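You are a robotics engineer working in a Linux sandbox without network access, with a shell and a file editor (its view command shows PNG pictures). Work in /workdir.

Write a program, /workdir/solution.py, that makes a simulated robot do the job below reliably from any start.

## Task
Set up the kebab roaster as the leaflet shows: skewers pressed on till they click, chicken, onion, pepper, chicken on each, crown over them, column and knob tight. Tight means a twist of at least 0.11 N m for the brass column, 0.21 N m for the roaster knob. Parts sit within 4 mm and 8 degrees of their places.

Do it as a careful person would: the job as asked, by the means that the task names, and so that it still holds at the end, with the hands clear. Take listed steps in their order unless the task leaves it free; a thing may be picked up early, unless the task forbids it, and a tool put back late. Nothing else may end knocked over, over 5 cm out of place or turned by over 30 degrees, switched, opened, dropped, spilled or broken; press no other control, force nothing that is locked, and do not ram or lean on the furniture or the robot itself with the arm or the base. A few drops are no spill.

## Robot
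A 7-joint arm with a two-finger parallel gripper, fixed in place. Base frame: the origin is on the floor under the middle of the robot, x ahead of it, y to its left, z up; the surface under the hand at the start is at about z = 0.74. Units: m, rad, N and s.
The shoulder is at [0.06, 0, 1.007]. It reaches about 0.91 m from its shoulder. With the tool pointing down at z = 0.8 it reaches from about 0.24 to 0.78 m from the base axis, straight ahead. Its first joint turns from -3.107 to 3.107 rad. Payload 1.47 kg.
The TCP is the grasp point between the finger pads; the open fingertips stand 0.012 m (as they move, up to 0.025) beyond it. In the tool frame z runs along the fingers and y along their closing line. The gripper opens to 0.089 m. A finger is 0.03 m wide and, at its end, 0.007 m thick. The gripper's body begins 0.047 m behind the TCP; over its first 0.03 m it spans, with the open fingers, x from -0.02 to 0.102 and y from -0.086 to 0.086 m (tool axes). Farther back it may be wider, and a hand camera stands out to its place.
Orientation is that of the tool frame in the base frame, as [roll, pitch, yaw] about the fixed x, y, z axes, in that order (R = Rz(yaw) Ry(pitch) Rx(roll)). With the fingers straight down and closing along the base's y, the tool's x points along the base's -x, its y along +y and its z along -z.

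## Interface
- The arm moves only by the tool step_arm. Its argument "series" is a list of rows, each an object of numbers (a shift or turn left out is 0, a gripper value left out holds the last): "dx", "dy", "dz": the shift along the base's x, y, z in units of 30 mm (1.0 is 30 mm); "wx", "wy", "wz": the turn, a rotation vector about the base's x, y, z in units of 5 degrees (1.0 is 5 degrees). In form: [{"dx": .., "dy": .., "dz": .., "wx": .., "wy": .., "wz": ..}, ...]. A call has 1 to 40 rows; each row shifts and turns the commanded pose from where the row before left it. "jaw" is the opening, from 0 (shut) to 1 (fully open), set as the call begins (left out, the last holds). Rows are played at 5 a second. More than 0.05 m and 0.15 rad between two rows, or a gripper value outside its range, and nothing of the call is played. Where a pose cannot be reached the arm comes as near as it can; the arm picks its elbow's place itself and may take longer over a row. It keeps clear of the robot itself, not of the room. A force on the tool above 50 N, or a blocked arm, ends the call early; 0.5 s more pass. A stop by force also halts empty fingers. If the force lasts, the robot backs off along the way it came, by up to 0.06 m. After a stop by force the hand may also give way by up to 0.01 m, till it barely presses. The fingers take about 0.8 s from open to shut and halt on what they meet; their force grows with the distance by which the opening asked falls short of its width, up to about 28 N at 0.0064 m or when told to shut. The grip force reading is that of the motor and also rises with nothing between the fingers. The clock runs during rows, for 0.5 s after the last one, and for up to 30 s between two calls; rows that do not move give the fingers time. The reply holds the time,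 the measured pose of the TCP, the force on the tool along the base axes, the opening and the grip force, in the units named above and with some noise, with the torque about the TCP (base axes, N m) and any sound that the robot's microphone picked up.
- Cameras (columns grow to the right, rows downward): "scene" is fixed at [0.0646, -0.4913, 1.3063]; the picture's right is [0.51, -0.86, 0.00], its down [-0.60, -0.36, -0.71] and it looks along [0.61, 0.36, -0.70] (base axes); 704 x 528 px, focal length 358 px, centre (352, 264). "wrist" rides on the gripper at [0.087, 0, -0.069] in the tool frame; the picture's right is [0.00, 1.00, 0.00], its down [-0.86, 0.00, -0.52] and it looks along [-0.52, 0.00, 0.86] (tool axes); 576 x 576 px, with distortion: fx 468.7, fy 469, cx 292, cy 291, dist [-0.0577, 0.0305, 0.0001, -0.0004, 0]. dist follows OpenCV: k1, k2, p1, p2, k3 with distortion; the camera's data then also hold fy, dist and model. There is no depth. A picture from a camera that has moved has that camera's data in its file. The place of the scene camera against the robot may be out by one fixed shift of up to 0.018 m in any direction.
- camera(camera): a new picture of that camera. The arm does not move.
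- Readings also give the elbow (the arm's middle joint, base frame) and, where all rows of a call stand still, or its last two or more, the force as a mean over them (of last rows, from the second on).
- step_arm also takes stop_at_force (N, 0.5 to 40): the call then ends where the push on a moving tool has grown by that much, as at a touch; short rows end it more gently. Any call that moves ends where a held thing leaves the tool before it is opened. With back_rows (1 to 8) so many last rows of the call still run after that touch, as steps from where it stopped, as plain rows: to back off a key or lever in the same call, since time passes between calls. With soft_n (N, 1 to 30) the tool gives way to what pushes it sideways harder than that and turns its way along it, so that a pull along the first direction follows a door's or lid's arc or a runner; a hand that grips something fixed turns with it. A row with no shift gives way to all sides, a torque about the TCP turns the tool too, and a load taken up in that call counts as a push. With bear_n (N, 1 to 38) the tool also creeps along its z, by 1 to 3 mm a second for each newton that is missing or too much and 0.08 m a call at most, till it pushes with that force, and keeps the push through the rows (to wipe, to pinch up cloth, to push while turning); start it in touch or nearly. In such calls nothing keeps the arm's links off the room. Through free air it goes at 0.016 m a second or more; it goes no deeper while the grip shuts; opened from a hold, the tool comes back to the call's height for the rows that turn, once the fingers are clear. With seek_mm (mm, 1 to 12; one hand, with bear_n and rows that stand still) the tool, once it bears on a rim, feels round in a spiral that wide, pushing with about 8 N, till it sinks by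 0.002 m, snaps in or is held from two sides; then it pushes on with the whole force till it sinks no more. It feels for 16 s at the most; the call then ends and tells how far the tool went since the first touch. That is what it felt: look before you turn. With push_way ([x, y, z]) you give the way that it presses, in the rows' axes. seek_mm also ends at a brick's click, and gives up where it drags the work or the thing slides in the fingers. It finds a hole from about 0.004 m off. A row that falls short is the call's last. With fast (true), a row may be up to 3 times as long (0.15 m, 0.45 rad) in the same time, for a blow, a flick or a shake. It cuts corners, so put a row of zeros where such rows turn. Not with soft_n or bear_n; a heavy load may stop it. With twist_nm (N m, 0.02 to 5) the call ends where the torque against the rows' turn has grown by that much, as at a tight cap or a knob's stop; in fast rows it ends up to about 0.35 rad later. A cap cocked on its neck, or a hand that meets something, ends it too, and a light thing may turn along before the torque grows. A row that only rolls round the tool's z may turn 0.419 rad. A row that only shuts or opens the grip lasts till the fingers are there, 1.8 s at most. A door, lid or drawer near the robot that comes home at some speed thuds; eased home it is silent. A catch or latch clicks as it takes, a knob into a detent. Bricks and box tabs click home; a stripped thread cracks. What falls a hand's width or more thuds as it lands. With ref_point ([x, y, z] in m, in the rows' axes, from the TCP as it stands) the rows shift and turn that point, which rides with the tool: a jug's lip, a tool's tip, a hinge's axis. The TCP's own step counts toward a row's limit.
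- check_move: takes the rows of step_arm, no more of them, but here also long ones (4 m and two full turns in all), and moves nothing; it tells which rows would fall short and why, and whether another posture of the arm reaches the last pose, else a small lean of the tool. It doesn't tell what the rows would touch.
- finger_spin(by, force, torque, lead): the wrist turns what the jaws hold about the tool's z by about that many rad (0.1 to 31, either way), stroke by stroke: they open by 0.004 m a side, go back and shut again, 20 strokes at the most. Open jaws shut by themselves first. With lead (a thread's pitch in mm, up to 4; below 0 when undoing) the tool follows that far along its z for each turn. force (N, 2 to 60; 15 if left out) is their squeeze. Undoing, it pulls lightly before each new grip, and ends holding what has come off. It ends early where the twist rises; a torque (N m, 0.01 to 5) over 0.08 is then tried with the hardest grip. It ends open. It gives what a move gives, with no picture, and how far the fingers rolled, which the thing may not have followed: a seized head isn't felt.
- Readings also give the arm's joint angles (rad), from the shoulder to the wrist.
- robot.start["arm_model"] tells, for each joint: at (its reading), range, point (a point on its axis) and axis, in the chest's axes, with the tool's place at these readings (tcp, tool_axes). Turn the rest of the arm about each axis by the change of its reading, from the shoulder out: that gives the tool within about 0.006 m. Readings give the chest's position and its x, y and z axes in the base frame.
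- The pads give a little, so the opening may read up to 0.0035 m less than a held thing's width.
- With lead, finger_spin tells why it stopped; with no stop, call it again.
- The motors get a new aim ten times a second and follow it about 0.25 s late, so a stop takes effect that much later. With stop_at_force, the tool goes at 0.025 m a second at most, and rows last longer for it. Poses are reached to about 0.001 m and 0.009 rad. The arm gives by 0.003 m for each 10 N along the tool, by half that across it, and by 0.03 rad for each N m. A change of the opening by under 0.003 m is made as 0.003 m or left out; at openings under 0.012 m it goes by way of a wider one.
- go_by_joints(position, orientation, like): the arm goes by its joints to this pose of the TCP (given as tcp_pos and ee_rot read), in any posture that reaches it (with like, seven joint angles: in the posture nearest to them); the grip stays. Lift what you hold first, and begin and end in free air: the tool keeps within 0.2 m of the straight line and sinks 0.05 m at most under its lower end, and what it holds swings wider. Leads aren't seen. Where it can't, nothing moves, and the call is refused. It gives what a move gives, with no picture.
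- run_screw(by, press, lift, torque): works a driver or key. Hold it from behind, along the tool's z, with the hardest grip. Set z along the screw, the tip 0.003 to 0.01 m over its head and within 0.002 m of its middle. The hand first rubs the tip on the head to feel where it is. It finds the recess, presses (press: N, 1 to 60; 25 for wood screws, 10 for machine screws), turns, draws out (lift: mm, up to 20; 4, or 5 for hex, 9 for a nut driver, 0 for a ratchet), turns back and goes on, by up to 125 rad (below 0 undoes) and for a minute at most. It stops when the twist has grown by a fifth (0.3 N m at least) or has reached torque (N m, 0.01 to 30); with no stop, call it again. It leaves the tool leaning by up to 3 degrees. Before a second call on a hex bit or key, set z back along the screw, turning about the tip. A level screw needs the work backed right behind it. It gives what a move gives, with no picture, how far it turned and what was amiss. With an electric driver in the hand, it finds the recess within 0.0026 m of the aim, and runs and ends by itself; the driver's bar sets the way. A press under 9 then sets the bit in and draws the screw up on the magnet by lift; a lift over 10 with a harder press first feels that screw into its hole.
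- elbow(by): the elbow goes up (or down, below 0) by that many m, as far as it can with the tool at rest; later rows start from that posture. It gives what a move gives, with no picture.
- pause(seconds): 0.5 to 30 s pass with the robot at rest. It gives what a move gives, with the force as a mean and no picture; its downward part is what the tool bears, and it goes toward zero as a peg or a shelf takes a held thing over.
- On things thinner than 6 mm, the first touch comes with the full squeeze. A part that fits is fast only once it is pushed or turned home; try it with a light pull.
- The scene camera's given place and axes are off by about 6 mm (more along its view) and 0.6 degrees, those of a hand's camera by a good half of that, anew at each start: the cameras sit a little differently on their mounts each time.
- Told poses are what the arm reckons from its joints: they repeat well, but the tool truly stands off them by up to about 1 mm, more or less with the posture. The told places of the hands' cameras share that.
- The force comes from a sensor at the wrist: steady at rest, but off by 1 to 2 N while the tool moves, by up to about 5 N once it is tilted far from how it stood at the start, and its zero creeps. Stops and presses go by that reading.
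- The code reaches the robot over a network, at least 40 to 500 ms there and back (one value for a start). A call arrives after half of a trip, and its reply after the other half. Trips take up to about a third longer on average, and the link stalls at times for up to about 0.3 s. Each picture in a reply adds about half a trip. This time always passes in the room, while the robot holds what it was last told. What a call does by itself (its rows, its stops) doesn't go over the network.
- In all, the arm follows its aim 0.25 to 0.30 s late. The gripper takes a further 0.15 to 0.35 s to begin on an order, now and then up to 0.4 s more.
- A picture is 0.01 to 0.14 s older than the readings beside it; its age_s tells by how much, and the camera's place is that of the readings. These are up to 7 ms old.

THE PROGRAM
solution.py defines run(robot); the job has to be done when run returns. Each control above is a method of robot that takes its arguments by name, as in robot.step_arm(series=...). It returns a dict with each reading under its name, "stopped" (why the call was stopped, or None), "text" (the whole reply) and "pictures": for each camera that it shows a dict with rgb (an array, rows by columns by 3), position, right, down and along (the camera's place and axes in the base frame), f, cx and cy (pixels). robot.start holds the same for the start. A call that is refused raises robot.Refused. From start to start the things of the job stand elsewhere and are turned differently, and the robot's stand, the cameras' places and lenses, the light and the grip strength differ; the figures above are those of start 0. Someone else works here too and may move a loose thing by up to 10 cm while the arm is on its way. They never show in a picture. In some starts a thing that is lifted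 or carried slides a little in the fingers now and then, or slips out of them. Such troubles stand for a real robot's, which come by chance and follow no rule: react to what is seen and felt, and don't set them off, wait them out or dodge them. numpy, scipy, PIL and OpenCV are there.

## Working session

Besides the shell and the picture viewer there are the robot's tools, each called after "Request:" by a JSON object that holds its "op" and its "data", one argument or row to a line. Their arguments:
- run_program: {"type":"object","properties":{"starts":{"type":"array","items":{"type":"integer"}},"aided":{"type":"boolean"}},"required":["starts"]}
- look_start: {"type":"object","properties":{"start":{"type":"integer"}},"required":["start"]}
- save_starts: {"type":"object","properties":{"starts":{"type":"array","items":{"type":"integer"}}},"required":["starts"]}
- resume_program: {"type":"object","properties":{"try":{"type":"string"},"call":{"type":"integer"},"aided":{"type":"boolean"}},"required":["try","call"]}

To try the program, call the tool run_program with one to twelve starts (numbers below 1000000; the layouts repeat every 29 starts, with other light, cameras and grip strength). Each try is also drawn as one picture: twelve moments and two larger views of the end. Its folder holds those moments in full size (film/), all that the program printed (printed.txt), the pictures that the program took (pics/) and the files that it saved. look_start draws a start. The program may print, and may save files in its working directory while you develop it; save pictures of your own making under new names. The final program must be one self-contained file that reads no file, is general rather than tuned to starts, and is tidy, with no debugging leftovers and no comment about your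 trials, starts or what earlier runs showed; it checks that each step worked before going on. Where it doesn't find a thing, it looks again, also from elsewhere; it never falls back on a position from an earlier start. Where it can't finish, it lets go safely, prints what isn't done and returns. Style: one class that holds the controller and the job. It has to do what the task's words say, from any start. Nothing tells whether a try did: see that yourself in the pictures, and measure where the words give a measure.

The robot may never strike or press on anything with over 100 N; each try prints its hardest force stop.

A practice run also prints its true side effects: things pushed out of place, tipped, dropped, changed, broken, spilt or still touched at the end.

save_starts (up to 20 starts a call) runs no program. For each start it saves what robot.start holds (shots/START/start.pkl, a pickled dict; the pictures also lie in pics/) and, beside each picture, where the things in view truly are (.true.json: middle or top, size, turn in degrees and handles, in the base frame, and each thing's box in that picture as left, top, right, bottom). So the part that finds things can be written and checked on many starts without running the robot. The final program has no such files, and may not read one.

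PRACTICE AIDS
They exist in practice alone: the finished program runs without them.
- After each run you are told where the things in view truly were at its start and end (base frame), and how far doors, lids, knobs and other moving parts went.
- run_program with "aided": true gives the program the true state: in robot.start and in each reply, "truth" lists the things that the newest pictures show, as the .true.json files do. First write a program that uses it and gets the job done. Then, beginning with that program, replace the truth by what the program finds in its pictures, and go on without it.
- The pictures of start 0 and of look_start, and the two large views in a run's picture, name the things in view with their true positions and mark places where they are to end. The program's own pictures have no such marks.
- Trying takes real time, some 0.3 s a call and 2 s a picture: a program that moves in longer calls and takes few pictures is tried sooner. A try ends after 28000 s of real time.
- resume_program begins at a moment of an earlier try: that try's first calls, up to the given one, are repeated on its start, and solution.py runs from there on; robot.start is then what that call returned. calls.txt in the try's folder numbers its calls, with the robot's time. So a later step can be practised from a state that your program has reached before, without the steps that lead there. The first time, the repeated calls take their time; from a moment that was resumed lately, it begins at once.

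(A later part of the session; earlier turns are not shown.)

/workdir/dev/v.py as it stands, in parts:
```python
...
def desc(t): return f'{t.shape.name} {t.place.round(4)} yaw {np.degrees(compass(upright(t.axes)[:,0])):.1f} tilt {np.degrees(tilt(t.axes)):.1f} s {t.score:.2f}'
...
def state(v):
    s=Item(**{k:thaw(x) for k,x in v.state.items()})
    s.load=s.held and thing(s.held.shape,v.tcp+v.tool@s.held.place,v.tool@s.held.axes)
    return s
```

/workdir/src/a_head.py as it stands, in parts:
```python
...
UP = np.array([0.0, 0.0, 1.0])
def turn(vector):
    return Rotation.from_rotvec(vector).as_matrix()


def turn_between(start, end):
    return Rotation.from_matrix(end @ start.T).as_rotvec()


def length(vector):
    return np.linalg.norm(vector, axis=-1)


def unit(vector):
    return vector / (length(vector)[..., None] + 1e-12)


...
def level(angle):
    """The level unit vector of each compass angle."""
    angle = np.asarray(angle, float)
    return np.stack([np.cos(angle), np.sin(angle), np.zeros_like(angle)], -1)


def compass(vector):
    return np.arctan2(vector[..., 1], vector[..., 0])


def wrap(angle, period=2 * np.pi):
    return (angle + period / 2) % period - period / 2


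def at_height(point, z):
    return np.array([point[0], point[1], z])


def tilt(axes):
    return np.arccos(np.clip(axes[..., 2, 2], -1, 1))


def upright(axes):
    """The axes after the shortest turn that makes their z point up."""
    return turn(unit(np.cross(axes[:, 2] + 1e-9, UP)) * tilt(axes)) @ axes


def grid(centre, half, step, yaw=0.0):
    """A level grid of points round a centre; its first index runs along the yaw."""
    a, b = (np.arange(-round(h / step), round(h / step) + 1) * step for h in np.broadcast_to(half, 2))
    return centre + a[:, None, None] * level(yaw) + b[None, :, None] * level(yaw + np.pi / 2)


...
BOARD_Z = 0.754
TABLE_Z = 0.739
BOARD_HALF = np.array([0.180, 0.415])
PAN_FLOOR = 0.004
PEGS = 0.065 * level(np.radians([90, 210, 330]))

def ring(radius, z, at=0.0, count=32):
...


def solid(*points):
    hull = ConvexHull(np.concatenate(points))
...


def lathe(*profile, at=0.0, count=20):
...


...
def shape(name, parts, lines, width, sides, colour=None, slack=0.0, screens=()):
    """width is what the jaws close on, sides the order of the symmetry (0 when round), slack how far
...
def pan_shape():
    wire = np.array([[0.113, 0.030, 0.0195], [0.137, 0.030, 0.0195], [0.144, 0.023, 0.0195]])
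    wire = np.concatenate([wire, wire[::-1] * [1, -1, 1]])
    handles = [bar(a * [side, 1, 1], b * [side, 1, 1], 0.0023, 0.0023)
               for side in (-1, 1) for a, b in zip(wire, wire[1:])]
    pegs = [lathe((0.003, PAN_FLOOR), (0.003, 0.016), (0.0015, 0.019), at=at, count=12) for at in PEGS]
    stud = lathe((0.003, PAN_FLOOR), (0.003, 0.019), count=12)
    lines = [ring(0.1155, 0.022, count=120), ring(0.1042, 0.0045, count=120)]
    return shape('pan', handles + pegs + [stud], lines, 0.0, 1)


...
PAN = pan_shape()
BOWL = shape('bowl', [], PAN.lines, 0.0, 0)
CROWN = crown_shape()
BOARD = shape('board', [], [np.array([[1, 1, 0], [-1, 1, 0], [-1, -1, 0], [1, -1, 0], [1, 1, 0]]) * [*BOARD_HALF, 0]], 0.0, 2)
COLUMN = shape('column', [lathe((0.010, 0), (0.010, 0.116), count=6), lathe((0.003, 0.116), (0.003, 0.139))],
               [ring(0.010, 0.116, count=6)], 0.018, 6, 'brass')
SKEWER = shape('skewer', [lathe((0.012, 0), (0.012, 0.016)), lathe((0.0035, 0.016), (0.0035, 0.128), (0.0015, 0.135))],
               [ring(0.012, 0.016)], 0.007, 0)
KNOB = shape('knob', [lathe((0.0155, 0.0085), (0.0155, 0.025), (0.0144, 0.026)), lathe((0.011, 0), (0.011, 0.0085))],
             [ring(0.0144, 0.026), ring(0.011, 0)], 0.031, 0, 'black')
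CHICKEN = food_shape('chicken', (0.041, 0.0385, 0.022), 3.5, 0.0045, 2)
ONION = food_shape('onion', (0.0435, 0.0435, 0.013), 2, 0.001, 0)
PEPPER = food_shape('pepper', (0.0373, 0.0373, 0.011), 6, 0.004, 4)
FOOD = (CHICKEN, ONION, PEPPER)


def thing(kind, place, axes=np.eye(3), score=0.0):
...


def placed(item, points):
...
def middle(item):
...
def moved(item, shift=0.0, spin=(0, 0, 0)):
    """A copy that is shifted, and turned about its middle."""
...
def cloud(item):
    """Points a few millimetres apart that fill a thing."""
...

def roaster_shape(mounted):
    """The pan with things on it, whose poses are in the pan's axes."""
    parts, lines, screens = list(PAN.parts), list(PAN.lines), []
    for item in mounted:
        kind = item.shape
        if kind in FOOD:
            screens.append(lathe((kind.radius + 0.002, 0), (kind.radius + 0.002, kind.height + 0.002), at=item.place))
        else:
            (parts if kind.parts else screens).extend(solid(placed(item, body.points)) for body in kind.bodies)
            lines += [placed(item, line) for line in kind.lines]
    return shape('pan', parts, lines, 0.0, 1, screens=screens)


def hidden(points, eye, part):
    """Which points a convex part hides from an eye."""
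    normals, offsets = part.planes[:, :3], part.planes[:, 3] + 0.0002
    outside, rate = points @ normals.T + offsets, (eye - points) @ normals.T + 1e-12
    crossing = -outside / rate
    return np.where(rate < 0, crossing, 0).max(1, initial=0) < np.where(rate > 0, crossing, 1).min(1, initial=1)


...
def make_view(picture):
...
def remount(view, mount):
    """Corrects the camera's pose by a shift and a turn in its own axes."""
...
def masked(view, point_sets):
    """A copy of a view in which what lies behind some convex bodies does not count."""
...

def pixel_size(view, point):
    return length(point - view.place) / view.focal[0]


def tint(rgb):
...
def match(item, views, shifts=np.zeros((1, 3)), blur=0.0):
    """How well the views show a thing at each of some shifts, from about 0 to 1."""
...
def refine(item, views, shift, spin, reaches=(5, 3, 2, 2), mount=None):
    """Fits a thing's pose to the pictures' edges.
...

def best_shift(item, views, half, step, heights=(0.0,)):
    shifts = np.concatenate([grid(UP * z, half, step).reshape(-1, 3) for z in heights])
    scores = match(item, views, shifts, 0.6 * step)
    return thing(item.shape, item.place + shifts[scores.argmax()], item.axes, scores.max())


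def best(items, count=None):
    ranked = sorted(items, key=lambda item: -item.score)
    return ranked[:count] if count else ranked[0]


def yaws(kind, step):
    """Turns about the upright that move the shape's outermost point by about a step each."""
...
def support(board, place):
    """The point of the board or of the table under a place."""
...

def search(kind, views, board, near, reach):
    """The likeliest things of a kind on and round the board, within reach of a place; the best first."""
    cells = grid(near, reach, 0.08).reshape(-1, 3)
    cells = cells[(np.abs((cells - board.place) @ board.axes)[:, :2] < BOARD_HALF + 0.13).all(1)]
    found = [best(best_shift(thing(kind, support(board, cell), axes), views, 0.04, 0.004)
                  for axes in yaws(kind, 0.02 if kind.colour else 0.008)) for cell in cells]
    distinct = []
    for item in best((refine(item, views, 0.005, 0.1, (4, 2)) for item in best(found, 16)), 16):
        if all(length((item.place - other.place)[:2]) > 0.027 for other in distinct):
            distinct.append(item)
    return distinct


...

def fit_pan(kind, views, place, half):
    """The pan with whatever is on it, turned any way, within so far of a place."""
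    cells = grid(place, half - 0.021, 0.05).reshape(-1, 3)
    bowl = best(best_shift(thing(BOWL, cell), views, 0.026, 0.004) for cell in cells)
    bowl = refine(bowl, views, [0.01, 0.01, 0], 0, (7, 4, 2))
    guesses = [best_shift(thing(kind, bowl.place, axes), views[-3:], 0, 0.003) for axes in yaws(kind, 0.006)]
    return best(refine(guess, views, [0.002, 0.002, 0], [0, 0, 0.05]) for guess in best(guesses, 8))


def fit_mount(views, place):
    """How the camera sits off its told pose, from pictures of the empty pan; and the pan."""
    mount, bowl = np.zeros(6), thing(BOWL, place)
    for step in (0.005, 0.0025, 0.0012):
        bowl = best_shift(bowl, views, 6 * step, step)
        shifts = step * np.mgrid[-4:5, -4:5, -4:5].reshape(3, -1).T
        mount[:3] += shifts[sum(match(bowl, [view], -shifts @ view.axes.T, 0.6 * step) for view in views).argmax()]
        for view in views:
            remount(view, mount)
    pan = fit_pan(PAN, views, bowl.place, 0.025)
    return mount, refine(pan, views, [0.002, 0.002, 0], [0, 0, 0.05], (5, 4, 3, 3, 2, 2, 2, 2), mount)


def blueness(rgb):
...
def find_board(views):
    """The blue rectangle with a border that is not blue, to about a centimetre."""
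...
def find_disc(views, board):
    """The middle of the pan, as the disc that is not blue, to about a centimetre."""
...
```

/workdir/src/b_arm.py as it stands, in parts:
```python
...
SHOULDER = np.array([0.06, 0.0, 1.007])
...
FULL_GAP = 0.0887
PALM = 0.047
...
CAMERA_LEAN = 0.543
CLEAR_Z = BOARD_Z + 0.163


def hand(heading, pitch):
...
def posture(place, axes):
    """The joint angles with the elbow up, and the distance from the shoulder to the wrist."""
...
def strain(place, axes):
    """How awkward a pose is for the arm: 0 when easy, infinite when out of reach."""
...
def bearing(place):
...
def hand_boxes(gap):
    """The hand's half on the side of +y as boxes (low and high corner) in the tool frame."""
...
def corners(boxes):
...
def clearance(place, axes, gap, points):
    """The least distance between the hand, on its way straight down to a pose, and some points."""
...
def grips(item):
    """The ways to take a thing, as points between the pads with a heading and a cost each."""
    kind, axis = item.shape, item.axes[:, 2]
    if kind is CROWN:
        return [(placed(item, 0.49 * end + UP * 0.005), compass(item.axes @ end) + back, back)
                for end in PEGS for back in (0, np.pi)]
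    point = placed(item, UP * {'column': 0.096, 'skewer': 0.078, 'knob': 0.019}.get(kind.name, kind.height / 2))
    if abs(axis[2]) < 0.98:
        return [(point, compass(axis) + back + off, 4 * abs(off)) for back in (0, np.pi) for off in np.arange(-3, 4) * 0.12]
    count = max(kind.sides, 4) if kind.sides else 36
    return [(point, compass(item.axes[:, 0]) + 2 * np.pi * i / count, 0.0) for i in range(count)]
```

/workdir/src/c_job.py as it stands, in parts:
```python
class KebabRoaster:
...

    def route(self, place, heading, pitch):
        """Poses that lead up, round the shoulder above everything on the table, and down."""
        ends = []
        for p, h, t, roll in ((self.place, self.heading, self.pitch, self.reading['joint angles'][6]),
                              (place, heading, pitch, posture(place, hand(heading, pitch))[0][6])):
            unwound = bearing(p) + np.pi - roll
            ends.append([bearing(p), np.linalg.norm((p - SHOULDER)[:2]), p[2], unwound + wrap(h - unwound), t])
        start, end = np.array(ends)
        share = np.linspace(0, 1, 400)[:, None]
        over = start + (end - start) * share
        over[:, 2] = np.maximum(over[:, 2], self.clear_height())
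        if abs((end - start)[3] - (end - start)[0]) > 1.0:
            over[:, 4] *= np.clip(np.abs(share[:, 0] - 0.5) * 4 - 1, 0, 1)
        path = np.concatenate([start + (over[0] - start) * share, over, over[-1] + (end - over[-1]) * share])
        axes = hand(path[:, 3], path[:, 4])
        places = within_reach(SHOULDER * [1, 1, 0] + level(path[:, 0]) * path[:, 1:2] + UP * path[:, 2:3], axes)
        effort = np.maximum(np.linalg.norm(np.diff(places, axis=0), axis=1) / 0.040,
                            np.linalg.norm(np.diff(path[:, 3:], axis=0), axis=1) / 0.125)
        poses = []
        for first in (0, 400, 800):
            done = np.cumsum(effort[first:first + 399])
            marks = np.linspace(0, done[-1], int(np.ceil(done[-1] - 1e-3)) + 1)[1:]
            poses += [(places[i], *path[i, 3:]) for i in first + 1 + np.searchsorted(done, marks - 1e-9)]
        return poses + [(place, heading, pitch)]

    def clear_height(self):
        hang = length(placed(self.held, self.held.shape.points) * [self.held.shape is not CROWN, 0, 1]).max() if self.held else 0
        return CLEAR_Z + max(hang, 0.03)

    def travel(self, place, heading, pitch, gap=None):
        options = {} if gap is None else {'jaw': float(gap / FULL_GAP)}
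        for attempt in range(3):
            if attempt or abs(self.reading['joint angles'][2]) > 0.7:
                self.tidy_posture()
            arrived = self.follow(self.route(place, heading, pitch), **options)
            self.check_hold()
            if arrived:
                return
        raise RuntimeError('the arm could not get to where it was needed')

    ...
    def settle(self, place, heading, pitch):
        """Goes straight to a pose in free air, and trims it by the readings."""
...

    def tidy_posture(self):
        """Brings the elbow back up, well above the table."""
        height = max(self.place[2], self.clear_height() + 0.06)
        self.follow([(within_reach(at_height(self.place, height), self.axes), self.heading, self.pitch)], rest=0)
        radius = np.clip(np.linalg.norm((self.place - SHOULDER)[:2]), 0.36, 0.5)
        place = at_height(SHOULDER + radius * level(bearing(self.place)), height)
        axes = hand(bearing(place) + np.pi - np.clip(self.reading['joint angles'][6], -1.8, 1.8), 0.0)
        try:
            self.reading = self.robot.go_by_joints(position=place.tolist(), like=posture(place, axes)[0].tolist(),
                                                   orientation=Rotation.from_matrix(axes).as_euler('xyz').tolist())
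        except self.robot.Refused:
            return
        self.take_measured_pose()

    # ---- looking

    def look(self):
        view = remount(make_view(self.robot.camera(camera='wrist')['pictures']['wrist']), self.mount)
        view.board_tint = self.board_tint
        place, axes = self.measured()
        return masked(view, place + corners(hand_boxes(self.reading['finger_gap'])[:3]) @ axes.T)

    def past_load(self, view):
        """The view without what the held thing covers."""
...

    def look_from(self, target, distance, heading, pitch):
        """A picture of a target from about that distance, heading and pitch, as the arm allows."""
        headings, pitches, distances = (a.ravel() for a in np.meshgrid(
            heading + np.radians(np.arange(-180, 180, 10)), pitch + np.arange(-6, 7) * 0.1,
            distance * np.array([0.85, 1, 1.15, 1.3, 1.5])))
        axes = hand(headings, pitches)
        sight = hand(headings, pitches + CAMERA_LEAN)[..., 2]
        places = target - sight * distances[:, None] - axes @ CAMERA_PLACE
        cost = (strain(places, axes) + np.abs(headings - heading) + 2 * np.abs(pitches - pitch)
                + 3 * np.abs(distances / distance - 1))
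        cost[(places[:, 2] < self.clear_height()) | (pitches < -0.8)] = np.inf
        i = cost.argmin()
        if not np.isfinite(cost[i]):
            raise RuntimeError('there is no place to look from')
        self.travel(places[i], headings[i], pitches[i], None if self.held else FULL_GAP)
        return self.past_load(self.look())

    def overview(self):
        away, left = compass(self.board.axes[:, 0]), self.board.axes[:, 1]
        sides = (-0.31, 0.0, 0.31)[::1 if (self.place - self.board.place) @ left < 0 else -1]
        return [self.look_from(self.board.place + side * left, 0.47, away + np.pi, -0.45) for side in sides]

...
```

View /workdir/tmp/a.png

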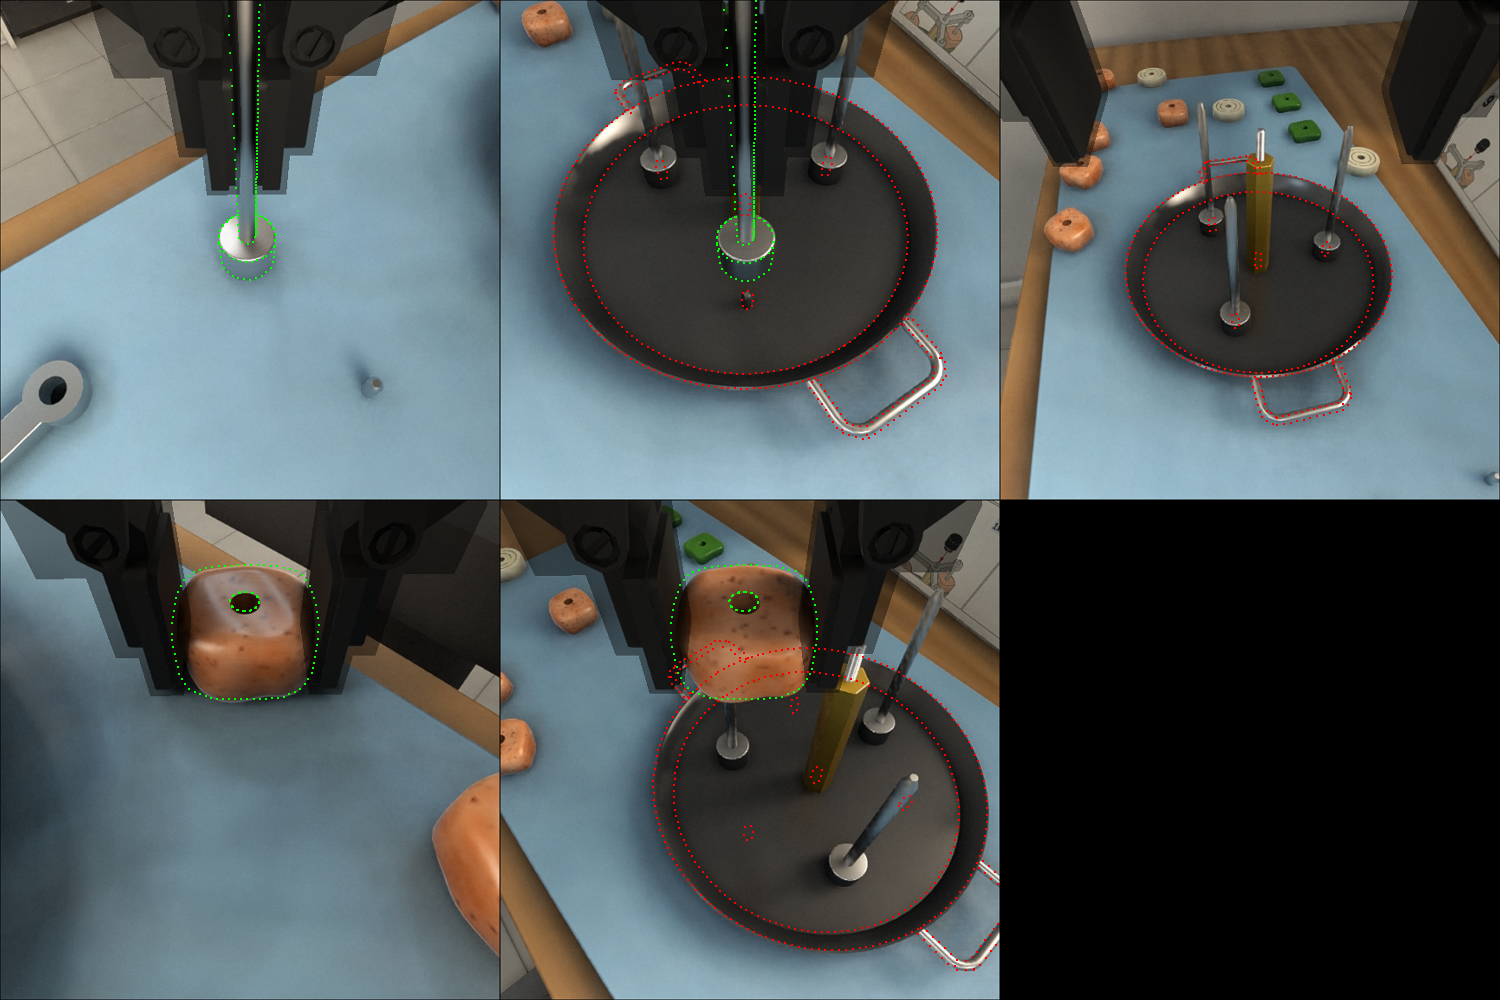

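```bash
cd /workdir
python3 - <<'E'
s=open('src/a_head.py').read()
s=s.replace("PAN_FLOOR = 0.004\n","PAN_FLOOR, SEAT, PEG_TOP = 0.0045, 0.0056, 0.020\nCOLLAR, SHOULDER_OF_COLUMN = 0.0168, 0.116\n")
s=s.replace("ring(0.1042, 0.0045, count=120)","ring(0.1042, PAN_FLOOR, count=120)").replace("handles + pegs + [stud]","handles + 3 * pegs + [stud]")
a=s.index('def best_shift('); b=s.index('def best(')
s=s[:a]+'''def best_shift(item, views, half, step):
    """The thing at the shift that matches best, up to so far along each axis."""
    shifts = step * np.stack(np.meshgrid(*(np.arange(-round(h / step), round(h / step) + 1) for h in half)), -1).reshape(-1, 3)
    scores = match(item, views, shifts, 0.6 * step)
    return thing(item.shape, item.place + shifts[scores.argmax()], item.axes, scores.max())


'''+s[b:]
a=s.index('def search('); b=s.index('def fit_pan(')
s=s[:a]+'''def search(kind, views, board, near, reach, toppled=False):
    """The likeliest things of a kind on and round the board, within reach of a place; the best first."""
    poses = [(0.0, axes) for axes in yaws(kind, 0.02 if kind.colour else 0.008)]
    if toppled and kind in POSTS:
        poses += [(0.9 * kind.radius, turn(level(way) * (np.pi / 2 + (kind.radius - kind.width / 2) / kind.height)))
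                  for way in np.radians(np.arange(0, 360, 6))]
    cells = grid(near, reach, 0.08).reshape(-1, 3)
    cells = cells[(np.abs((cells - board.place) @ board.axes)[:, :2] < BOARD_HALF + 0.13).all(1)]
    found = [best(best_shift(thing(kind, support(board, cell) + UP * z, axes), views, (0.04, 0.04, 0), 0.004)
                  for z, axes in poses) for cell in cells]
    distinct = []
    for item in best((refine(item, views, 0.005, 0.1, (4, 2)) for item in best(found, 16)), 16):
        if all(length(middle(item) - middle(other)) > 0.024 for other in distinct):
            distinct.append(item)
    return distinct


def fit_standing(item, views, board):
    """The thing as it would stand upright near where it was seen."""
    place = support(board, middle(item))
    guesses = [best_shift(thing(item.shape, place, axes), views, (0.012, 0.012, 0), 0.002) for axes in yaws(item.shape, 0.004)]
    return best(refine(guess, views, [0.004, 0.004, 0], [0, 0, 0.3]) for guess in best(guesses, 2))


def fit_leaning(item, views):
    """The thing in whatever way it leans or lies near where it was seen."""
    kind = item.shape
    if kind in POSTS:
        turns = [item.axes @ axes for axes in yaws(kind, 0.003)]
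    elif kind is CROWN:
        turns = [item.axes] + [turn(level(way) * 0.19) @ upright(item.axes) for way in np.arange(8) * np.pi / 4]
    else:
        turns = [turn(level(way) * lean) @ axes for lean in np.radians(np.arange(0, 181 if kind is KNOB else 91, 18))
                 for way in np.linspace(0, 2 * np.pi, int(18 * np.sin(lean)) + 1, endpoint=False) for axes in yaws(kind, 0.012)]
    guesses = [best_shift(moved(item, spin=turn_between(item.axes, axes)), views, (0.009, 0.009, 0.012), 0.003) for axes in turns]
    return best(refine(guess, views, 0.006, 0.5, (7, 5, 3, 2, 2)) for guess in best(guesses, 16))


def fit_slid(held, view):
    """A held thing, in the tool frame, wherever it has slid or swung to between the pads."""
    pads, guesses = UP * 0.012, []
    step = min(0.12, 0.004 / length(placed(held, held.shape.points) - pads).max())
    for swing in step * np.arange(-round(0.7 / step), round(0.7 / step) + 1):
        axes = turn([0, swing, 0])
        guesses += [best_shift(thing(held.shape, pads + axes @ (held.place - pads), axes @ held.axes @ yaw),
                               [view], (0.014, 0.002, 0.014), 0.002)
                    for yaw in (yaws(held.shape, 0.012) if held.shape in FOOD else [np.eye(3)])]
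    return best(refine(guess, [view], 0.003, 0.1, (9, 6, 3, 2)) for guess in best(guesses, 6))


'''+s[b:]
s=s.replace("views, 0.026, 0.004)","views, (0.026, 0.026, 0), 0.004)").replace("views[-3:], 0, 0.003)","views[-3:], (0, 0, 0), 0.003)").replace("views, 6 * step, step)","views, (6 * step, 6 * step, 0), step)")
s=s.replace("FOOD = (CHICKEN, ONION, PEPPER)\n","FOOD = (CHICKEN, ONION, PEPPER)\nPOSTS = (COLUMN, SKEWER)\n")
open('src/a_head.py','w').write(s)

s=open('src/b_arm.py').read()
s=s.replace("CLEAR_Z = BOARD_Z + 0.163\n","CLEAR_Z = BOARD_Z + 0.165\nPITCHES = np.arange(-20, 15) * 0.05\n")
s=s.replace('''    point = placed(item, UP * {'column': 0.096, 'skewer': 0.078, 'knob': 0.019}.get(kind.name, kind.height / 2))
''','''    heights = {'column': 0.096, 'skewer': 0.078, 'knob': 0.019} if axis[2] > 0.7 else {}
    point = placed(item, UP * heights.get(kind.name, kind.height / 2))
''')
open('src/b_arm.py','w').write(s)
E
python3 - <<'E'
s=open('/workdir/src/c_job.py').read()
route=s[s.index('    def route('):s.index('    def clear_height')]
tidy=s[s.index('    def tidy_posture'):s.index('    # ---- looking')]
lookfrom=s[s.index('    def look_from'):s.index('    def overview')]
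open('/workdir/src/c_job.py','w').write('''

# ---------------------------------------------------------------- the job

COLUMN_TORQUE, KNOB_TORQUE = 0.17, 0.29
SEEN = 0.33


class KebabRoaster:
    """A step that goes wrong raises RuntimeError; the work place is then looked over and the step tried again."""

    def __init__(self, robot):
        self.robot = robot
        self.reading = robot.start
        self.mount = np.zeros(6)
        self.board_tint = np.zeros(2)
        self.board = self.pan = None
        self.held = None  # in the tool frame
        self.mounted = []  # in the pan's frame
        self.loose, self.doubted = [], []
        self.take_measured_pose()

    # ---- moving

    def measured(self):
        return np.array(self.reading['tcp_pos'], float), Rotation.from_euler('xyz', self.reading['ee_rot']).as_matrix()

    def take_measured_pose(self):
        self.place, self.axes = self.measured()
        self.heading = np.arctan2(-self.axes[0, 1], self.axes[1, 1])
        self.pitch = np.arctan2(self.axes[:, 2] @ level(self.heading), -self.axes[2, 2])

    def follow(self, poses, step=0.044, rest=2, **options):
        """Moves through poses (place, heading, pitch); False if the arm was stopped."""
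        rows = []
        for place, heading, pitch in poses:
            axes = hand(heading, pitch)
            shift, spin = place - self.place, turn_between(self.axes, axes)
            count = int(np.ceil(max(length(shift) / step, length(spin) / 0.145) - 1e-4))
            if count:
                values = np.concatenate([shift / 0.03, np.degrees(spin) / 5]) / count
                rows += [dict(zip(('dx', 'dy', 'dz', 'wx', 'wy', 'wz'), values.tolist()))] * count
            self.place, self.axes, self.heading, self.pitch = np.array(place, float), axes, heading, pitch
        rows += [{'dx': 0.0}] * (rest if rows else 1)
        for first in range(0, len(rows), 40):
            self.reading = self.robot.step_arm(series=rows[first:first + 40], **options)
            stopped = self.reading['stopped'] or any(key.startswith('out of reach') for key in self.reading)
            if stopped:
                self.take_measured_pose()
            self.check_hold()
            if stopped:
                return False
        return True

    def check_hold(self):
        if self.held and self.reading['finger_gap'] < 0.5 * min(self.held.shape.width, self.held.shape.height):
            self.held = None
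            raise RuntimeError('it is not between the fingers')

    def clear_height(self):
        """The height of the TCP at which the hand and its load pass over everything."""
        hang = length(placed(self.held, self.held.shape.points)).max() if self.held and self.held.shape in POSTS else 0
        return CLEAR_Z + max(hang, 0.045 if self.held else 0.025)

'''+route.replace('np.linalg.norm((p - SHOULDER)[:2])','length((p - SHOULDER)[:2])').replace('''np.linalg.norm(np.diff(places, axis=0), axis=1) / 0.040,
                            np.linalg.norm(np.diff(path[:, 3:], axis=0), axis=1) / 0.125)''','length(np.diff(places, axis=0)) / 0.040, length(np.diff(path[:, 3:], axis=0)) / 0.125)')+'''    def travel(self, place, heading, pitch, gap=None):
        options = {} if gap is None else {'jaw': float(min(gap / FULL_GAP, 1))}
        for attempt in range(3):
            if attempt or abs(self.reading['joint angles'][2]) > 0.7:
                self.tidy_posture()
            if self.follow(self.route(place, heading, pitch), **options):
                return
        raise RuntimeError('the arm could not get there')

'''+tidy.replace('np.linalg.norm((self.place - SHOULDER)[:2])','length((self.place - SHOULDER)[:2])')+'''    def settle(self, place, heading, pitch, tolerance):
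        """Goes straight to a pose in free air, and trims it by the readings."""
        for _ in range(5):
            now, axes = self.measured()
            if (length((now - place) * [1, 1, 0.5]) < tolerance
                    and length(turn_between(hand(heading, pitch), axes)) < 10 * tolerance):
                return
            self.place = self.place + 0.7 * (now - self.place)
            self.axes = turn(0.7 * turn_between(self.axes, axes)) @ self.axes
            if not self.follow([(place, heading, pitch)], step=0.02):
                raise RuntimeError('the arm was stopped')

    def rise(self, by, step=0.02, **options):
        self.follow([(self.place + UP * by, self.heading, self.pitch)], step=step, rest=0, **options)

    def lower(self, by, force, step=0.002):
        """Goes down until something pushes back with a force; gives the way that was left."""
        goal = self.measured()[0][2] - by
        self.rise(-by, step, stop_at_force=force)
        return self.measured()[0][2] - goal

    def set_gap(self, gap):
        self.follow([], jaw=float(min(gap / FULL_GAP, 1)))

    # ---- looking

    def look(self):
        view = remount(make_view(self.robot.camera(camera='wrist')['pictures']['wrist']), self.mount)
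        view.board_tint = self.board_tint
        place, axes = self.measured()
        return masked(view, place + corners(hand_boxes(self.reading['finger_gap'])[:3]) @ axes.T)

'''+lookfrom.replace("return self.past_load(self.look())","return without(self.look(), [self.load()] if self.held else [])")+'''    def overview(self, attempt=0):
        """Pictures of the whole board; each attempt takes them from other sides."""
        away, left = compass(self.board.axes[:, 0]), self.board.axes[:, 1]
        sides = (-0.31, 0.0, 0.31)[::1 if (self.place - self.board.place) @ left < 0 else -1]
        heading = away + np.pi + (0, 0.7, -0.7)[attempt % 3]
        return [self.look_from(self.board.place + side * left, 0.47 + 0.04 * min(attempt, 2), heading, -0.45) for side in sides]

    def survey(self, attempt):
        """Finds the board and the pan, and gauges the hand camera on the pan."""
        self.tidy_posture()
        scene = self.robot.camera(camera='scene') if attempt else self.robot.start
        self.board = find_board([make_view(scene['pictures']['scene'])])
        views = self.overview(attempt)
        place = find_disc(views, find_board(views))
        close = [self.look_from(place, 0.28, bearing(place) + side, pitch)
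                 for side, pitch in ((0.8, 0.0), (1.9, 0.3), (np.pi, 0.0), (4.4, 0.3), (5.5, -0.2))]
        mount, pan = fit_mount(views + close, place)
        print('   mount', mount, _d(pan))  #DBG
        if pan.score < SEEN:
            raise RuntimeError('the pan was not found')
        self.mount, self.pan = mount, pan
        self.board = refine(find_board(views), views, [0.02, 0.02, 0], [0, 0, 0.05], (14, 8, 4, 2))
        self.board_tint[:] = np.median(np.concatenate([tint(v.rgb[blueness(v.rgb) > 0.08]) for v in views]), 0)
        return views

    def on_roaster(self):
        return [thing(item.shape, placed(self.pan, item.place), self.pan.axes @ item.axes) for item in self.mounted]

    def track_pan(self, views):
        """Follows the pan's small shifts in some pictures; False if it had to be looked for anew."""
        pan = refine(self.pan, views, [0.002, 0.002, 0], [0, 0, 0.02], (3, 2, 2))
        if pan.score < 0.85 * self.pan.score:
            pan = best([pan, fit_pan(pan.shape, views, pan.place, 0.025)])
        print('   pan', 1000 * (pan.place - self.pan.place)[:2], turn_between(self.pan.axes, pan.axes)[2:], round(pan.score, 2))  #DBG
        if pan.score > SEEN:
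            self.pan = pan
            return True
        views = [self.look_from(self.pan.place, 0.45, bearing(self.pan.place) + side, -0.3) for side in (2.2, 4.1)]
        pan = fit_pan(pan.shape, views, self.pan.place, 0.17)
        print('   PAN ANEW', _d(pan))  #DBG
        if pan.score < SEEN:
            raise RuntimeError('the pan was not found')
        self.pan = pan
        return False

    def take_stock(self, attempt):
        """Finds the pan and all the parts that are still loose."""
        views = self.overview(attempt) if self.pan else self.survey(attempt)
        self.track_pan(views)
        self.loose = []
        for kind, count in ((PEPPER, 3), (CHICKEN, 6), (ONION, 3), (COLUMN, 1), (CROWN, 1), (KNOB, 1), (SKEWER, 3)):
            count -= sum(item.shape is kind for item in self.mounted)
            if not count:
                continue
            rest = [without(view, self.loose + self.on_roaster()) for view in views]
            found = search(kind, rest, self.board, self.board.place, 0.6, toppled=attempt > 0)
            for item in found:
                item.score -= 0.1 * sum(other.shape is kind and length(middle(other) - middle(item)) < 0.02
                                        for other in self.doubted)
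            print('   stock', kind.name, count, np.round([item.score for item in found[:count + 2]], 2))  #DBG
            self.loose += best(found, count)

    def examine(self, item, attempt):
        """A close look at a loose thing from two sides; gives its pose."""
        kind, centre = item.shape, middle(item)
        sides = (1.9, -1.9)[::1 if self.reading['joint angles'][6] > 0 else -1]
        views = [without(self.look_from(centre, 0.29, bearing(centre) + side + (0, 0.6, -0.6)[attempt % 3], 0.1),
                         self.on_roaster()) for side in sides]
        near = search(kind, views, self.board, item.place, 0.08, toppled=attempt > 0)
        nearest = max(near, key=lambda other: other.score - 3 * length(middle(other) - centre), default=item)
        standing, leaning = fit_standing(nearest, views, self.board), fit_leaning(nearest, views)
        print('   examine moved', round(1000 * length(middle(nearest) - centre)), _d(standing), '|', _d(leaning))  #DBG
        found = standing if standing.score > leaning.score - 0.05 else leaning
        if found.score < SEEN:
            self.doubted.append(item)
            raise RuntimeError('it is not where it was seen')
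        outward = unit(found.place - self.board.place) * [1, 1, 0]
        if kind in FOOD and found.axes[:, 2] @ (UP + 0.3 * outward) < 0:
            found = moved(found, spin=found.axes[:, 0] * np.pi)
        return found

    # ---- handling

    def load(self):
        """The held thing in the base frame."""
        place, axes = self.measured()
        return thing(self.held.shape, place + axes @ self.held.place, axes @ self.held.axes, self.held.score)

    def watch_load(self, view):
        """Measures how the held thing sits between the fingers."""
        place, axes = self.measured()
        view = Item(**{**vars(view), 'place': (view.place - place) @ axes, 'axes': axes.T @ view.axes})
        still = refine(self.held, [view], 0.0005, (0.005, 0.005, 0.03), (8, 5, 3, 2))
        slid = fit_slid(self.held, view)
        print('   held', _h(self.held), '| still', _h(still), '| slid', _h(slid), 'SLID' * bool(slid.score > still.score + 0.06))  #DBG
        self.held = slid if slid.score > still.score + 0.06 else still
        if self.held.score < 0.25:
            raise RuntimeError('it does not sit well between the fingers')

    def obstacles(self):
        """Points on the leaflet behind the board, on the wall to its left and on all the things."""
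        across, up = np.meshgrid(np.arange(-0.6, 0.6, 0.015), np.arange(0, 0.4, 0.015))
        leaflet = np.stack([0.245 + 0.56 * up, np.clip(across, -0.205, 0.24), up - 0.015], -1)
        wall = np.stack([across, np.full_like(up, 0.6), up], -1)
        room = placed(self.board, np.concatenate([leaflet, wall]).reshape(-1, 3))
        return np.concatenate([room] + [cloud(item) for item in self.loose + [self.pan]])

    def ground_gap(self, place, axes, gap):
        """How far the hand is above the board or the table."""
        points = place + np.linspace(*np.split(corners(hand_boxes(gap)), 2, 1), 9).reshape(-1, 3) @ axes.T
        beyond = (np.abs((points - self.board.place) @ self.board.axes)[:, :2] - BOARD_HALF).max(1)
        return (points[:, 2] - np.interp(beyond, [0.003, 0.010], [BOARD_Z, TABLE_Z])).min()

    def choose(self, options, lift):
        """The best of some hand poses (cost, place, heading, pitch, gap) that the arm can come down to."""
        costs, places, headings, pitches, gaps = (np.array(column) for column in zip(*options))
        axes, points = hand(headings, pitches), self.obstacles()
        roll = posture(places, axes)[0][:, 6] - self.reading['joint angles'][6]
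        costs = costs + strain(places, axes) + strain(places + UP * lift, axes) + 0.04 * np.abs(roll)
        least, choice = np.inf, None
        for i in np.argsort(costs):
            if costs[i] >= least:
                break
            free = clearance(places[i], axes[i], gaps[i], points)
            cost = costs[i] + 150 * max(0.010 - free, 0) if free > 0.001 else np.inf
            if cost < least:
                least, choice = cost, options[i][1:]
        print('   choose', round(least, 2), choice and np.hstack(choice).round(3))  #DBG
        if choice is None:
            raise RuntimeError('there is no room for the hand')
        return choice

    def plan_grasp(self, item):
        kind, options = item.shape, []
        for point, heading, cost in grips(item):
            lean = np.arctan2(-item.axes[:, 2] @ level(heading), item.axes[2, 2])
            span = np.ptp(placed(item, kind.points) @ level(heading + np.pi / 2)) if kind in FOOD else kind.width
            for pitch in PITCHES:
                axes = hand(heading, pitch)
                place = point - 0.012 * axes[:, 2]
                lift = max(0.002 - self.ground_gap(place, axes, span), 0.001 - self.ground_gap(place, axes, span + 0.016), 0)
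                options += [(cost + 3 * abs(wrap(pitch - lean)) + pitch ** 2 + 100 * lift + 40 * (0.016 - room),
                             place + UP * lift, heading, pitch, span + room) for room in (0.016, 0.008)]
        return self.choose(options, 0.03)

    def grasp(self, item):
        place, heading, pitch, gap = self.plan_grasp(item)
        self.travel(place + UP * 0.03, heading, pitch, gap)
        again = refine(item, [self.look()], [0.001, 0.001, 0], 0)
        print('   again', 1000 * (again.place - item.place)[:2], round(again.score, 2))  #DBG
        if again.score < 0.25:
            raise RuntimeError('it has been moved')
        place = place + (again.place - item.place) / 2
        self.settle(place + UP * 0.03, heading, pitch, 0.0015)
        if self.lower(self.measured()[0][2] - place[2], 8, 0.005) > 0.004:
            raise RuntimeError('the fingers met something')
        self.settle(place, heading, pitch, 0.0005 if item.shape in (COLUMN, KNOB) else 0.0012)
        self.set_gap(0.0)
        place, axes = self.measured()
        self.held = thing(item.shape, (again.place - place) @ axes, axes.T @ again.axes)
        self.held.place[1] -= middle(self.held)[1]
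        self.check_hold()

    def let_go(self):
        self.held = None
        self.set_gap(self.reading['finger_gap'] + 0.014)
        self.rise(0.03)

    def upright_pitch(self):
        """The hand's pitch at which the held thing stands upright."""
        return np.arctan2(-self.held.axes[0, 2], -self.held.axes[2, 2])

    def set_down(self):
        """Puts the held thing on a free spot of the board: upright, or on its side if the hand cannot tip so far."""
        pitch, kind = self.upright_pitch(), self.held.shape
        if not PITCHES[0] - 0.5 < pitch < PITCHES[-1] + 0.5:
            pitch -= np.sign(pitch) * np.pi / 2
        spots = grid(self.board.place, BOARD_HALF - kind.radius - 0.03, 0.03, compass(self.board.axes[:, 0])).reshape(-1, 3)
        taken = np.concatenate([cloud(item) for item in self.loose + [self.pan]])
        free = np.array([min(length((taken - spot)[:, :2]).min(), length(spot - self.pan.place) - BOWL.radius) for spot in spots])
        costs = 40 * np.maximum(kind.radius + 0.06 - free, 0) + 3 * np.abs(length((spots - SHOULDER)[:, :2]) - 0.47)
        options, gap = [], self.reading['finger_gap'] + 0.014
        for i in np.argsort(costs)[:12]:
            for heading in np.radians(np.arange(0, 360, 20)):
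                for share in (1.0, 0.85, 0.7):
                    tipped = share * np.clip(pitch, PITCHES[0], PITCHES[-1])
                    axes = hand(heading, tipped)
                    body = placed(self.held, kind.points) @ axes.T
                    place = spots[i] - at_height(body.mean(0), body[:, 2].min())
                    place[2] += max(0.002 - self.ground_gap(place, axes, gap), 0)
                    options.append((costs[i] + 8 * abs(tipped - pitch), place, heading, tipped, gap))
        place, heading, pitch, _ = self.choose(options, 0.03)
        self.travel(place + UP * 0.015, heading, pitch)
        self.lower(0.016, 4, 0.003)
        self.loose.append(self.load())
        self.let_go()
        return self.loose[-1]

    def fetch(self, kind, attempt):
        """Takes a thing of a kind so that it can be held upright; turns it over on the board where needed."""
        item = best(other for other in self.loose if other.shape is kind)
        for _ in range(4):
            item = self.examine(item, attempt)
            listed = min((other for other in self.loose if other.shape is kind), key=lambda other: length(other.place - item.place))
            self.loose = [other for other in self.loose if other is not listed]
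            self.grasp(item)
            self.rise(0.03, 0.01)
            self.watch_load(self.look())
            if abs(self.held.axes[1, 2]) < 0.12 and abs(self.upright_pitch()) < (1.05 if kind in POSTS else 0.55):
                return
            item = self.set_down()
        raise RuntimeError('it could not be turned upright')

    def pose_for(self, point, heading):
        """The hand pose that has the held thing upright on a point of the pan's frame."""
        pitch = self.upright_pitch()
        return placed(self.pan, point) - hand(heading, pitch) @ self.held.place, heading, pitch

    def crown_heading(self, near):
        """The nearest heading at which the crown's rings are over the skewers."""
        arm = hand(near, self.upright_pitch()) @ self.held.axes @ PEGS[0]
        return near + wrap(compass(self.pan.axes @ PEGS[0]) - compass(arm), 2 * np.pi / 3)

    def line_up(self, top, depth):
        """Carries the held thing over the top of a peg, rod or stud and looks at both; gives the heading."""
        kind = self.held.shape
        for _ in range(3):
            headings = [self.crown_heading(h) for h in (0, 2.1, 4.2)] if kind is CROWN else np.radians(np.arange(0, 360, 10))
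            inward = compass(-self.pan.axes @ top)
            options = [(6 * length(top[:2]) * abs(wrap(heading - inward)), *self.pose_for(top - UP * depth, heading),
                        kind.width + 0.014) for heading in headings]
            heading = self.choose(options, depth + 0.04)[1]
            self.travel(*self.pose_for(top + UP * 0.04, heading))
            view = self.look()
            self.watch_load(view)
            if self.track_pan([without(view, [self.load()])]) and abs(self.upright_pitch() - self.pitch) < 0.1:
                return self.crown_heading(heading) if kind is CROWN else heading
        raise RuntimeError('it could not be lined up')

    def slide_on(self, top, depth):
        """Lowers the held thing over a peg, rod or stud, trying a little to each side if it lands on the end."""
        heading = self.line_up(top, depth)
        stride = 0.0025 if self.held.shape in FOOD else 0.0011
        entry = min(depth, 0.012)
        for ahead, aside in ((0, 0), (1, 0), (-1, 0), (0, 1), (0, -1), (2, 0), (-2, 0)):
            place, heading, pitch = self.pose_for(top + UP * 0.005, heading)
            place = place + stride * (ahead * level(heading) + aside * level(heading + np.pi / 2))
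            self.settle(place, heading, pitch, 0.4 * stride)
            left = self.lower(0.005 + entry, 5)
            if left > entry - 0.0045:
                left = self.lower(left, 8)
            if left < entry - 0.0045:
                return self.lower(left + depth - entry, 8, 0.005 if depth > 0.03 else 0.002)
            self.rise(0.005 + entry - left)
        raise RuntimeError('it would not go on')

    def grip_upright(self, seat):
        """Takes a new grip from straight above on a thing that is on its peg or stud, unless it has one."""
        if abs(self.pitch) > 0.02 or abs(self.held.place[0]) > 0.0018:
            item = self.load()
            self.let_go()
            item = thing(item.shape, at_height(placed(self.pan, seat), item.place[2]), upright(item.axes))
            view = self.look_from(middle(item), 0.25, self.heading, 0.2)
            self.grasp(best(refine(moved(item, spin=UP * yaw), [view], [0.0003, 0.0003, 0.002], [0, 0, 0.3])
                            for yaw in (-0.35, 0, 0.35)))

    def height_over(self, kind, seat, side):
        """How far over a seat a picture from one side shows a thing; None if it does not show it."""
        target = placed(self.pan, seat * [0.5, 0.5, 0.7] + UP * kind.height / 2)
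        heading = compass(-self.pan.axes @ seat) if length(seat[:2]) else bearing(target) + np.pi
        view = self.look_from(target, 0.3, heading + side, 0.3)
        if not self.track_pan([view]):
            return None
        place = placed(self.pan, seat)
        guess = best(best_shift(thing(kind, place + UP * 0.056, axes), [view], (0, 0, 0.06), 0.002) for axes in yaws(kind, 0.003))
        found = refine(guess, [view], [0.0003, 0.0003, 0.003], [0.02, 0.02, 0.2])
        print('   CONFIRM', kind.name, 1000 * (found.place - place), round(found.score, 2))  #DBG
        return found.place[2] - place[2] if found.score > 0.25 else None

    def confirm(self, kind, seat):
        for side in (0.3, -0.6, 1.1):
            height = self.height_over(kind, seat, side)
            if height is not None and abs(height) < 0.003:
                self.mounted.append(thing(kind, seat))
                self.pan.shape = roaster_shape(self.mounted)
                return
        raise RuntimeError('it is not seen in its place')

    # ---- the steps

    def screw_on(self, seat, top, torque):
        self.slide_on(UP * top, 0.012)
        self.grip_upright(seat)
        self.held = None
        for _ in range(6):
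            self.reading = self.robot.finger_spin(by=31, lead=1, torque=torque)
            self.take_measured_pose()
            if 'torque asked' in (self.reading['stopped'] or ''):
                return self.let_go()
        raise RuntimeError('it did not come tight')

    def screw_column(self, seat):
        self.screw_on(seat, PEG_TOP, COLUMN_TORQUE)

    def screw_knob(self, seat):
        self.screw_on(seat, SEAT + COLUMN.height, KNOB_TORQUE)

    def press_skewer(self, seat):
        self.slide_on(at_height(seat, PEG_TOP), 0.012)
        self.grip_upright(seat)
        for force in (16, 24, 32, 40):
            self.lower(0.04, force)
            if 'heard' in self.reading:
                return self.let_go()
        raise RuntimeError('it did not click')

    def thread_food(self, seat):
        tip = SEAT + SKEWER.height
        self.slide_on(at_height(seat, tip), min(self.held.place[2] + PALM, tip - seat[2]) - 0.006)
        self.let_go()

    def lay_crown(self, seat):
        top = SEAT + COLUMN.height
        if self.slide_on(UP * top, top - seat[2]) > 0.012:
            raise RuntimeError('its rings did not go over the skewers')
        self.let_go()

    def steps(self):
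        """The leaflet's steps, each as the part, its seat in the pan's frame and the way to mount it."""
        steps = [(COLUMN, UP * SEAT, self.screw_column)] + [(SKEWER, peg + UP * SEAT, self.press_skewer) for peg in PEGS]
        height = SEAT + COLLAR
        for kind in (CHICKEN, ONION, PEPPER, CHICKEN):
            steps += [(kind, peg + UP * height, self.thread_food) for peg in PEGS]
            height += kind.height
        height = SEAT + SHOULDER_OF_COLUMN
        return steps + [(CROWN, UP * height, self.lay_crown), (KNOB, UP * (height + CROWN.height), self.screw_knob)]

    def free_hand(self):
        if self.held:
            self.rise(0.03, 0.01)
            self.set_down()

    def carry_out(self, kind, seat, mount):
        for attempt in range(7):
            try:
                self.free_hand()
                if attempt or not self.pan:
                    self.take_stock(attempt)
                self.fetch(kind, attempt)
                mount(seat)
                self.confirm(kind, seat)
                return True
            except (RuntimeError, self.robot.Refused) as setback:
                print(f'Setback with the {kind.name}: {setback}.')
        return False

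    def run(self):
        steps = self.steps()
        while steps and self.carry_out(*steps[0]):
            steps.pop(0)
        if steps:
            print('Not done: ' + ', '.join(kind.name for kind, _, _ in steps) + '.')
        try:
            self.free_hand()
        except (RuntimeError, self.robot.Refused) as setback:
            print(f'The part in the hand could not be put down: {setback}.')
        self.tidy_posture()


def run(robot):
    KebabRoaster(robot).run()
''')
s=open('/workdir/src/a_head.py').read()
s=s.replace('''def pixel_size(''','''def without(view, items):
    return masked(view, [placed(item, body.points) for item in items for body in item.shape.bodies])


def pixel_size(''')
a=s.index('def roaster_shape('); b=s.index('def hidden(')
s=s[:a]+'''def roaster_shape(mounted):
    """The pan with things on it. Those that may be turned any way only serve as screens."""
    parts, lines, screens = list(PAN.parts), list(PAN.lines), []
    for item in mounted:
        kind = item.shape
        if kind in FOOD:
            screens.append(lathe((kind.radius + 0.002, 0), (kind.radius + 0.002, kind.height + 0.002), at=item.place))
            continue
        bodies = [solid(placed(item, body.points)) for body in kind.bodies]
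        if kind is COLUMN:
            screens.append(lathe((0.011, 0), (0.011, SHOULDER_OF_COLUMN), at=item.place))
            parts += 3 * bodies[1:]
        else:
            (parts if kind.parts else screens).extend(bodies)
            lines += [placed(item, line) for line in kind.lines]
    return shape('pan', parts, lines, 0.0, 1, screens=screens)


'''+s[b:]
open('/workdir/src/a_head.py','w').write(s)
s=open('/workdir/dev/hook.py').read()
s=s.replace("_l0 = ",'''def _d(t): return f'{t.shape.name} {t.place.round(4)} yaw {np.degrees(compass(upright(t.axes)[:,0])):.0f} tilt {np.degrees(tilt(t.axes)):.1f} s {t.score:.2f}'
def _h(t): return f'{(1000*t.place).round(1)} {np.degrees(np.arcsin(t.axes[:2,2])).round(1)} {t.score:.2f}'
_c0 = KebabRoaster.carry_out
def w(self, kind, seat, mount):
    print('STEP', kind.name, seat, 'real', round(_t.time() - _T0)); return _c0(self, kind, seat, mount)
KebabRoaster.carry_out = w; _T0 = _t.time()
_l0 = ''',1)
open('/workdir/dev/hook.py','w').write(s)
E
cat > dev/build.sh <<'E'
cd /workdir; cat src/a_head.py src/b_arm.py src/c_job.py > tmp/full.py; grep -v '#DBG' tmp/full.py > src/main.py
if [ "$1" = final ]; then cp src/main.py solution.py; else cat tmp/full.py dev/hook.py $1 > solution.py; fi
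python3 -c "import ast;ast.parse(open('solution.py').read())"
E
cat > dev/nospin.py <<'E'
def _sk(self, seat):
    self.slide_on(UP * (SEAT + COLUMN.height), 0.012); self.grip_upright(seat); self.let_go(); self.height_over(KNOB, seat, 0.3); raise KeyError('knob left unscrewed to save time')
KebabRoaster.screw_knob = _sk
E
sh dev/build.sh dev/nospin.py
cat > dev/t.py <<'E'
from v import *
V=load('008',[144,146,159,162,124,127]); s=state(V[2])
class R: start=dict(tcp_pos=[.4,0,1],ee_rot=[3.14,0,0],finger_gap=.04); Refused=KeyError
R.start['joint angles']=[0]*7
j=KebabRoaster(R); j.board=s.board; j.pan=s.pan; j.loose=s.loose; j.mounted=[thing(k,p) for k,p,_ in j.steps()[:4]]; j.pan.shape=roaster_shape(j.mounted)
t=time.time(); print(desc(fit_pan(j.pan.shape,[V[5]],j.pan.place,.025)),time.time()-t)
it=thing(CHICKEN,[.302,.046,.754]); t=time.time(); print(desc(fit_standing(it,V[2:4],j.board)),desc(fit_leaning(it,V[2:4])),time.time()-t)
for v in (V[0],V[1],V[4],V[5]):
    j.reading=dict(R.start,tcp_pos=v.tcp,ee_rot=Rotation.from_matrix(v.tool).as_euler('xyz')); j.held=state(v).held; t=time.time(); j.watch_load(v); print(desc(j.held),time.time()-t)
j.travel=j.lower=j.let_go=lambda *a:print(a); t=time.time(); j.set_down(); print(time.time()-t)
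j.board=thing(BOARD,[.346,.4373,.754],turn(UP*np.pi/4)); j.pan.place=np.array([.403,.46,.754]); j.loose=[]
k=moved(thing(KNOB,[.728,.383,.739]),spin=[np.pi,0,0]); t=time.time(); g=j.plan_grasp(k); print(g,posture(g[0],hand(*g[1:3])),time.time()-t)
E
python3 dev/t.py
```

```text
pan [ 0.4725 -0.0312  0.754 ] yaw -89.1 tilt 0.0 s 0.43 1.7100372314453125
chicken [0.302  0.0463 0.754 ] yaw 134.4 tilt 0.0 s 0.79 chicken [0.3012 0.0465 0.7533] yaw 134.1 tilt 1.9 s 0.79 2.3883962631225586
skewer [ 0.0005 -0.0001  0.0899] yaw 126.6 tilt 179.7 s 0.49 0.23039913177490234
skewer [ 0.0002 -0.0006  0.0892] yaw 123.7 tilt 179.8 s 0.50 0.22711515426635742
chicken [ 0.0002 -0.0001  0.0266] yaw -113.3 tilt 179.5 s 0.73 0.6395530700683594
chicken [ 0.0007 -0.0005  0.0269] yaw -108.3 tilt 179.3 s 0.79 0.553391695022583
(array([ 0.4382, -0.276 ,  0.796 ]), np.float64(2.443460952792061), np.float64(-0.012800379333054689))
(0.016, 4, 0.003)
()
0.17651820182800293
(array([0.728 , 0.3753, 0.7695]), np.float64(4.71238898038469), np.float64(-0.7000000000000001), 0.047) (array([ 0.3571,  1.2286,  0.    ,  0.834 ,  0.8159,  0.9768, -1.6536]), np.float64(0.6337028524469671)) 0.29595160484313965
```

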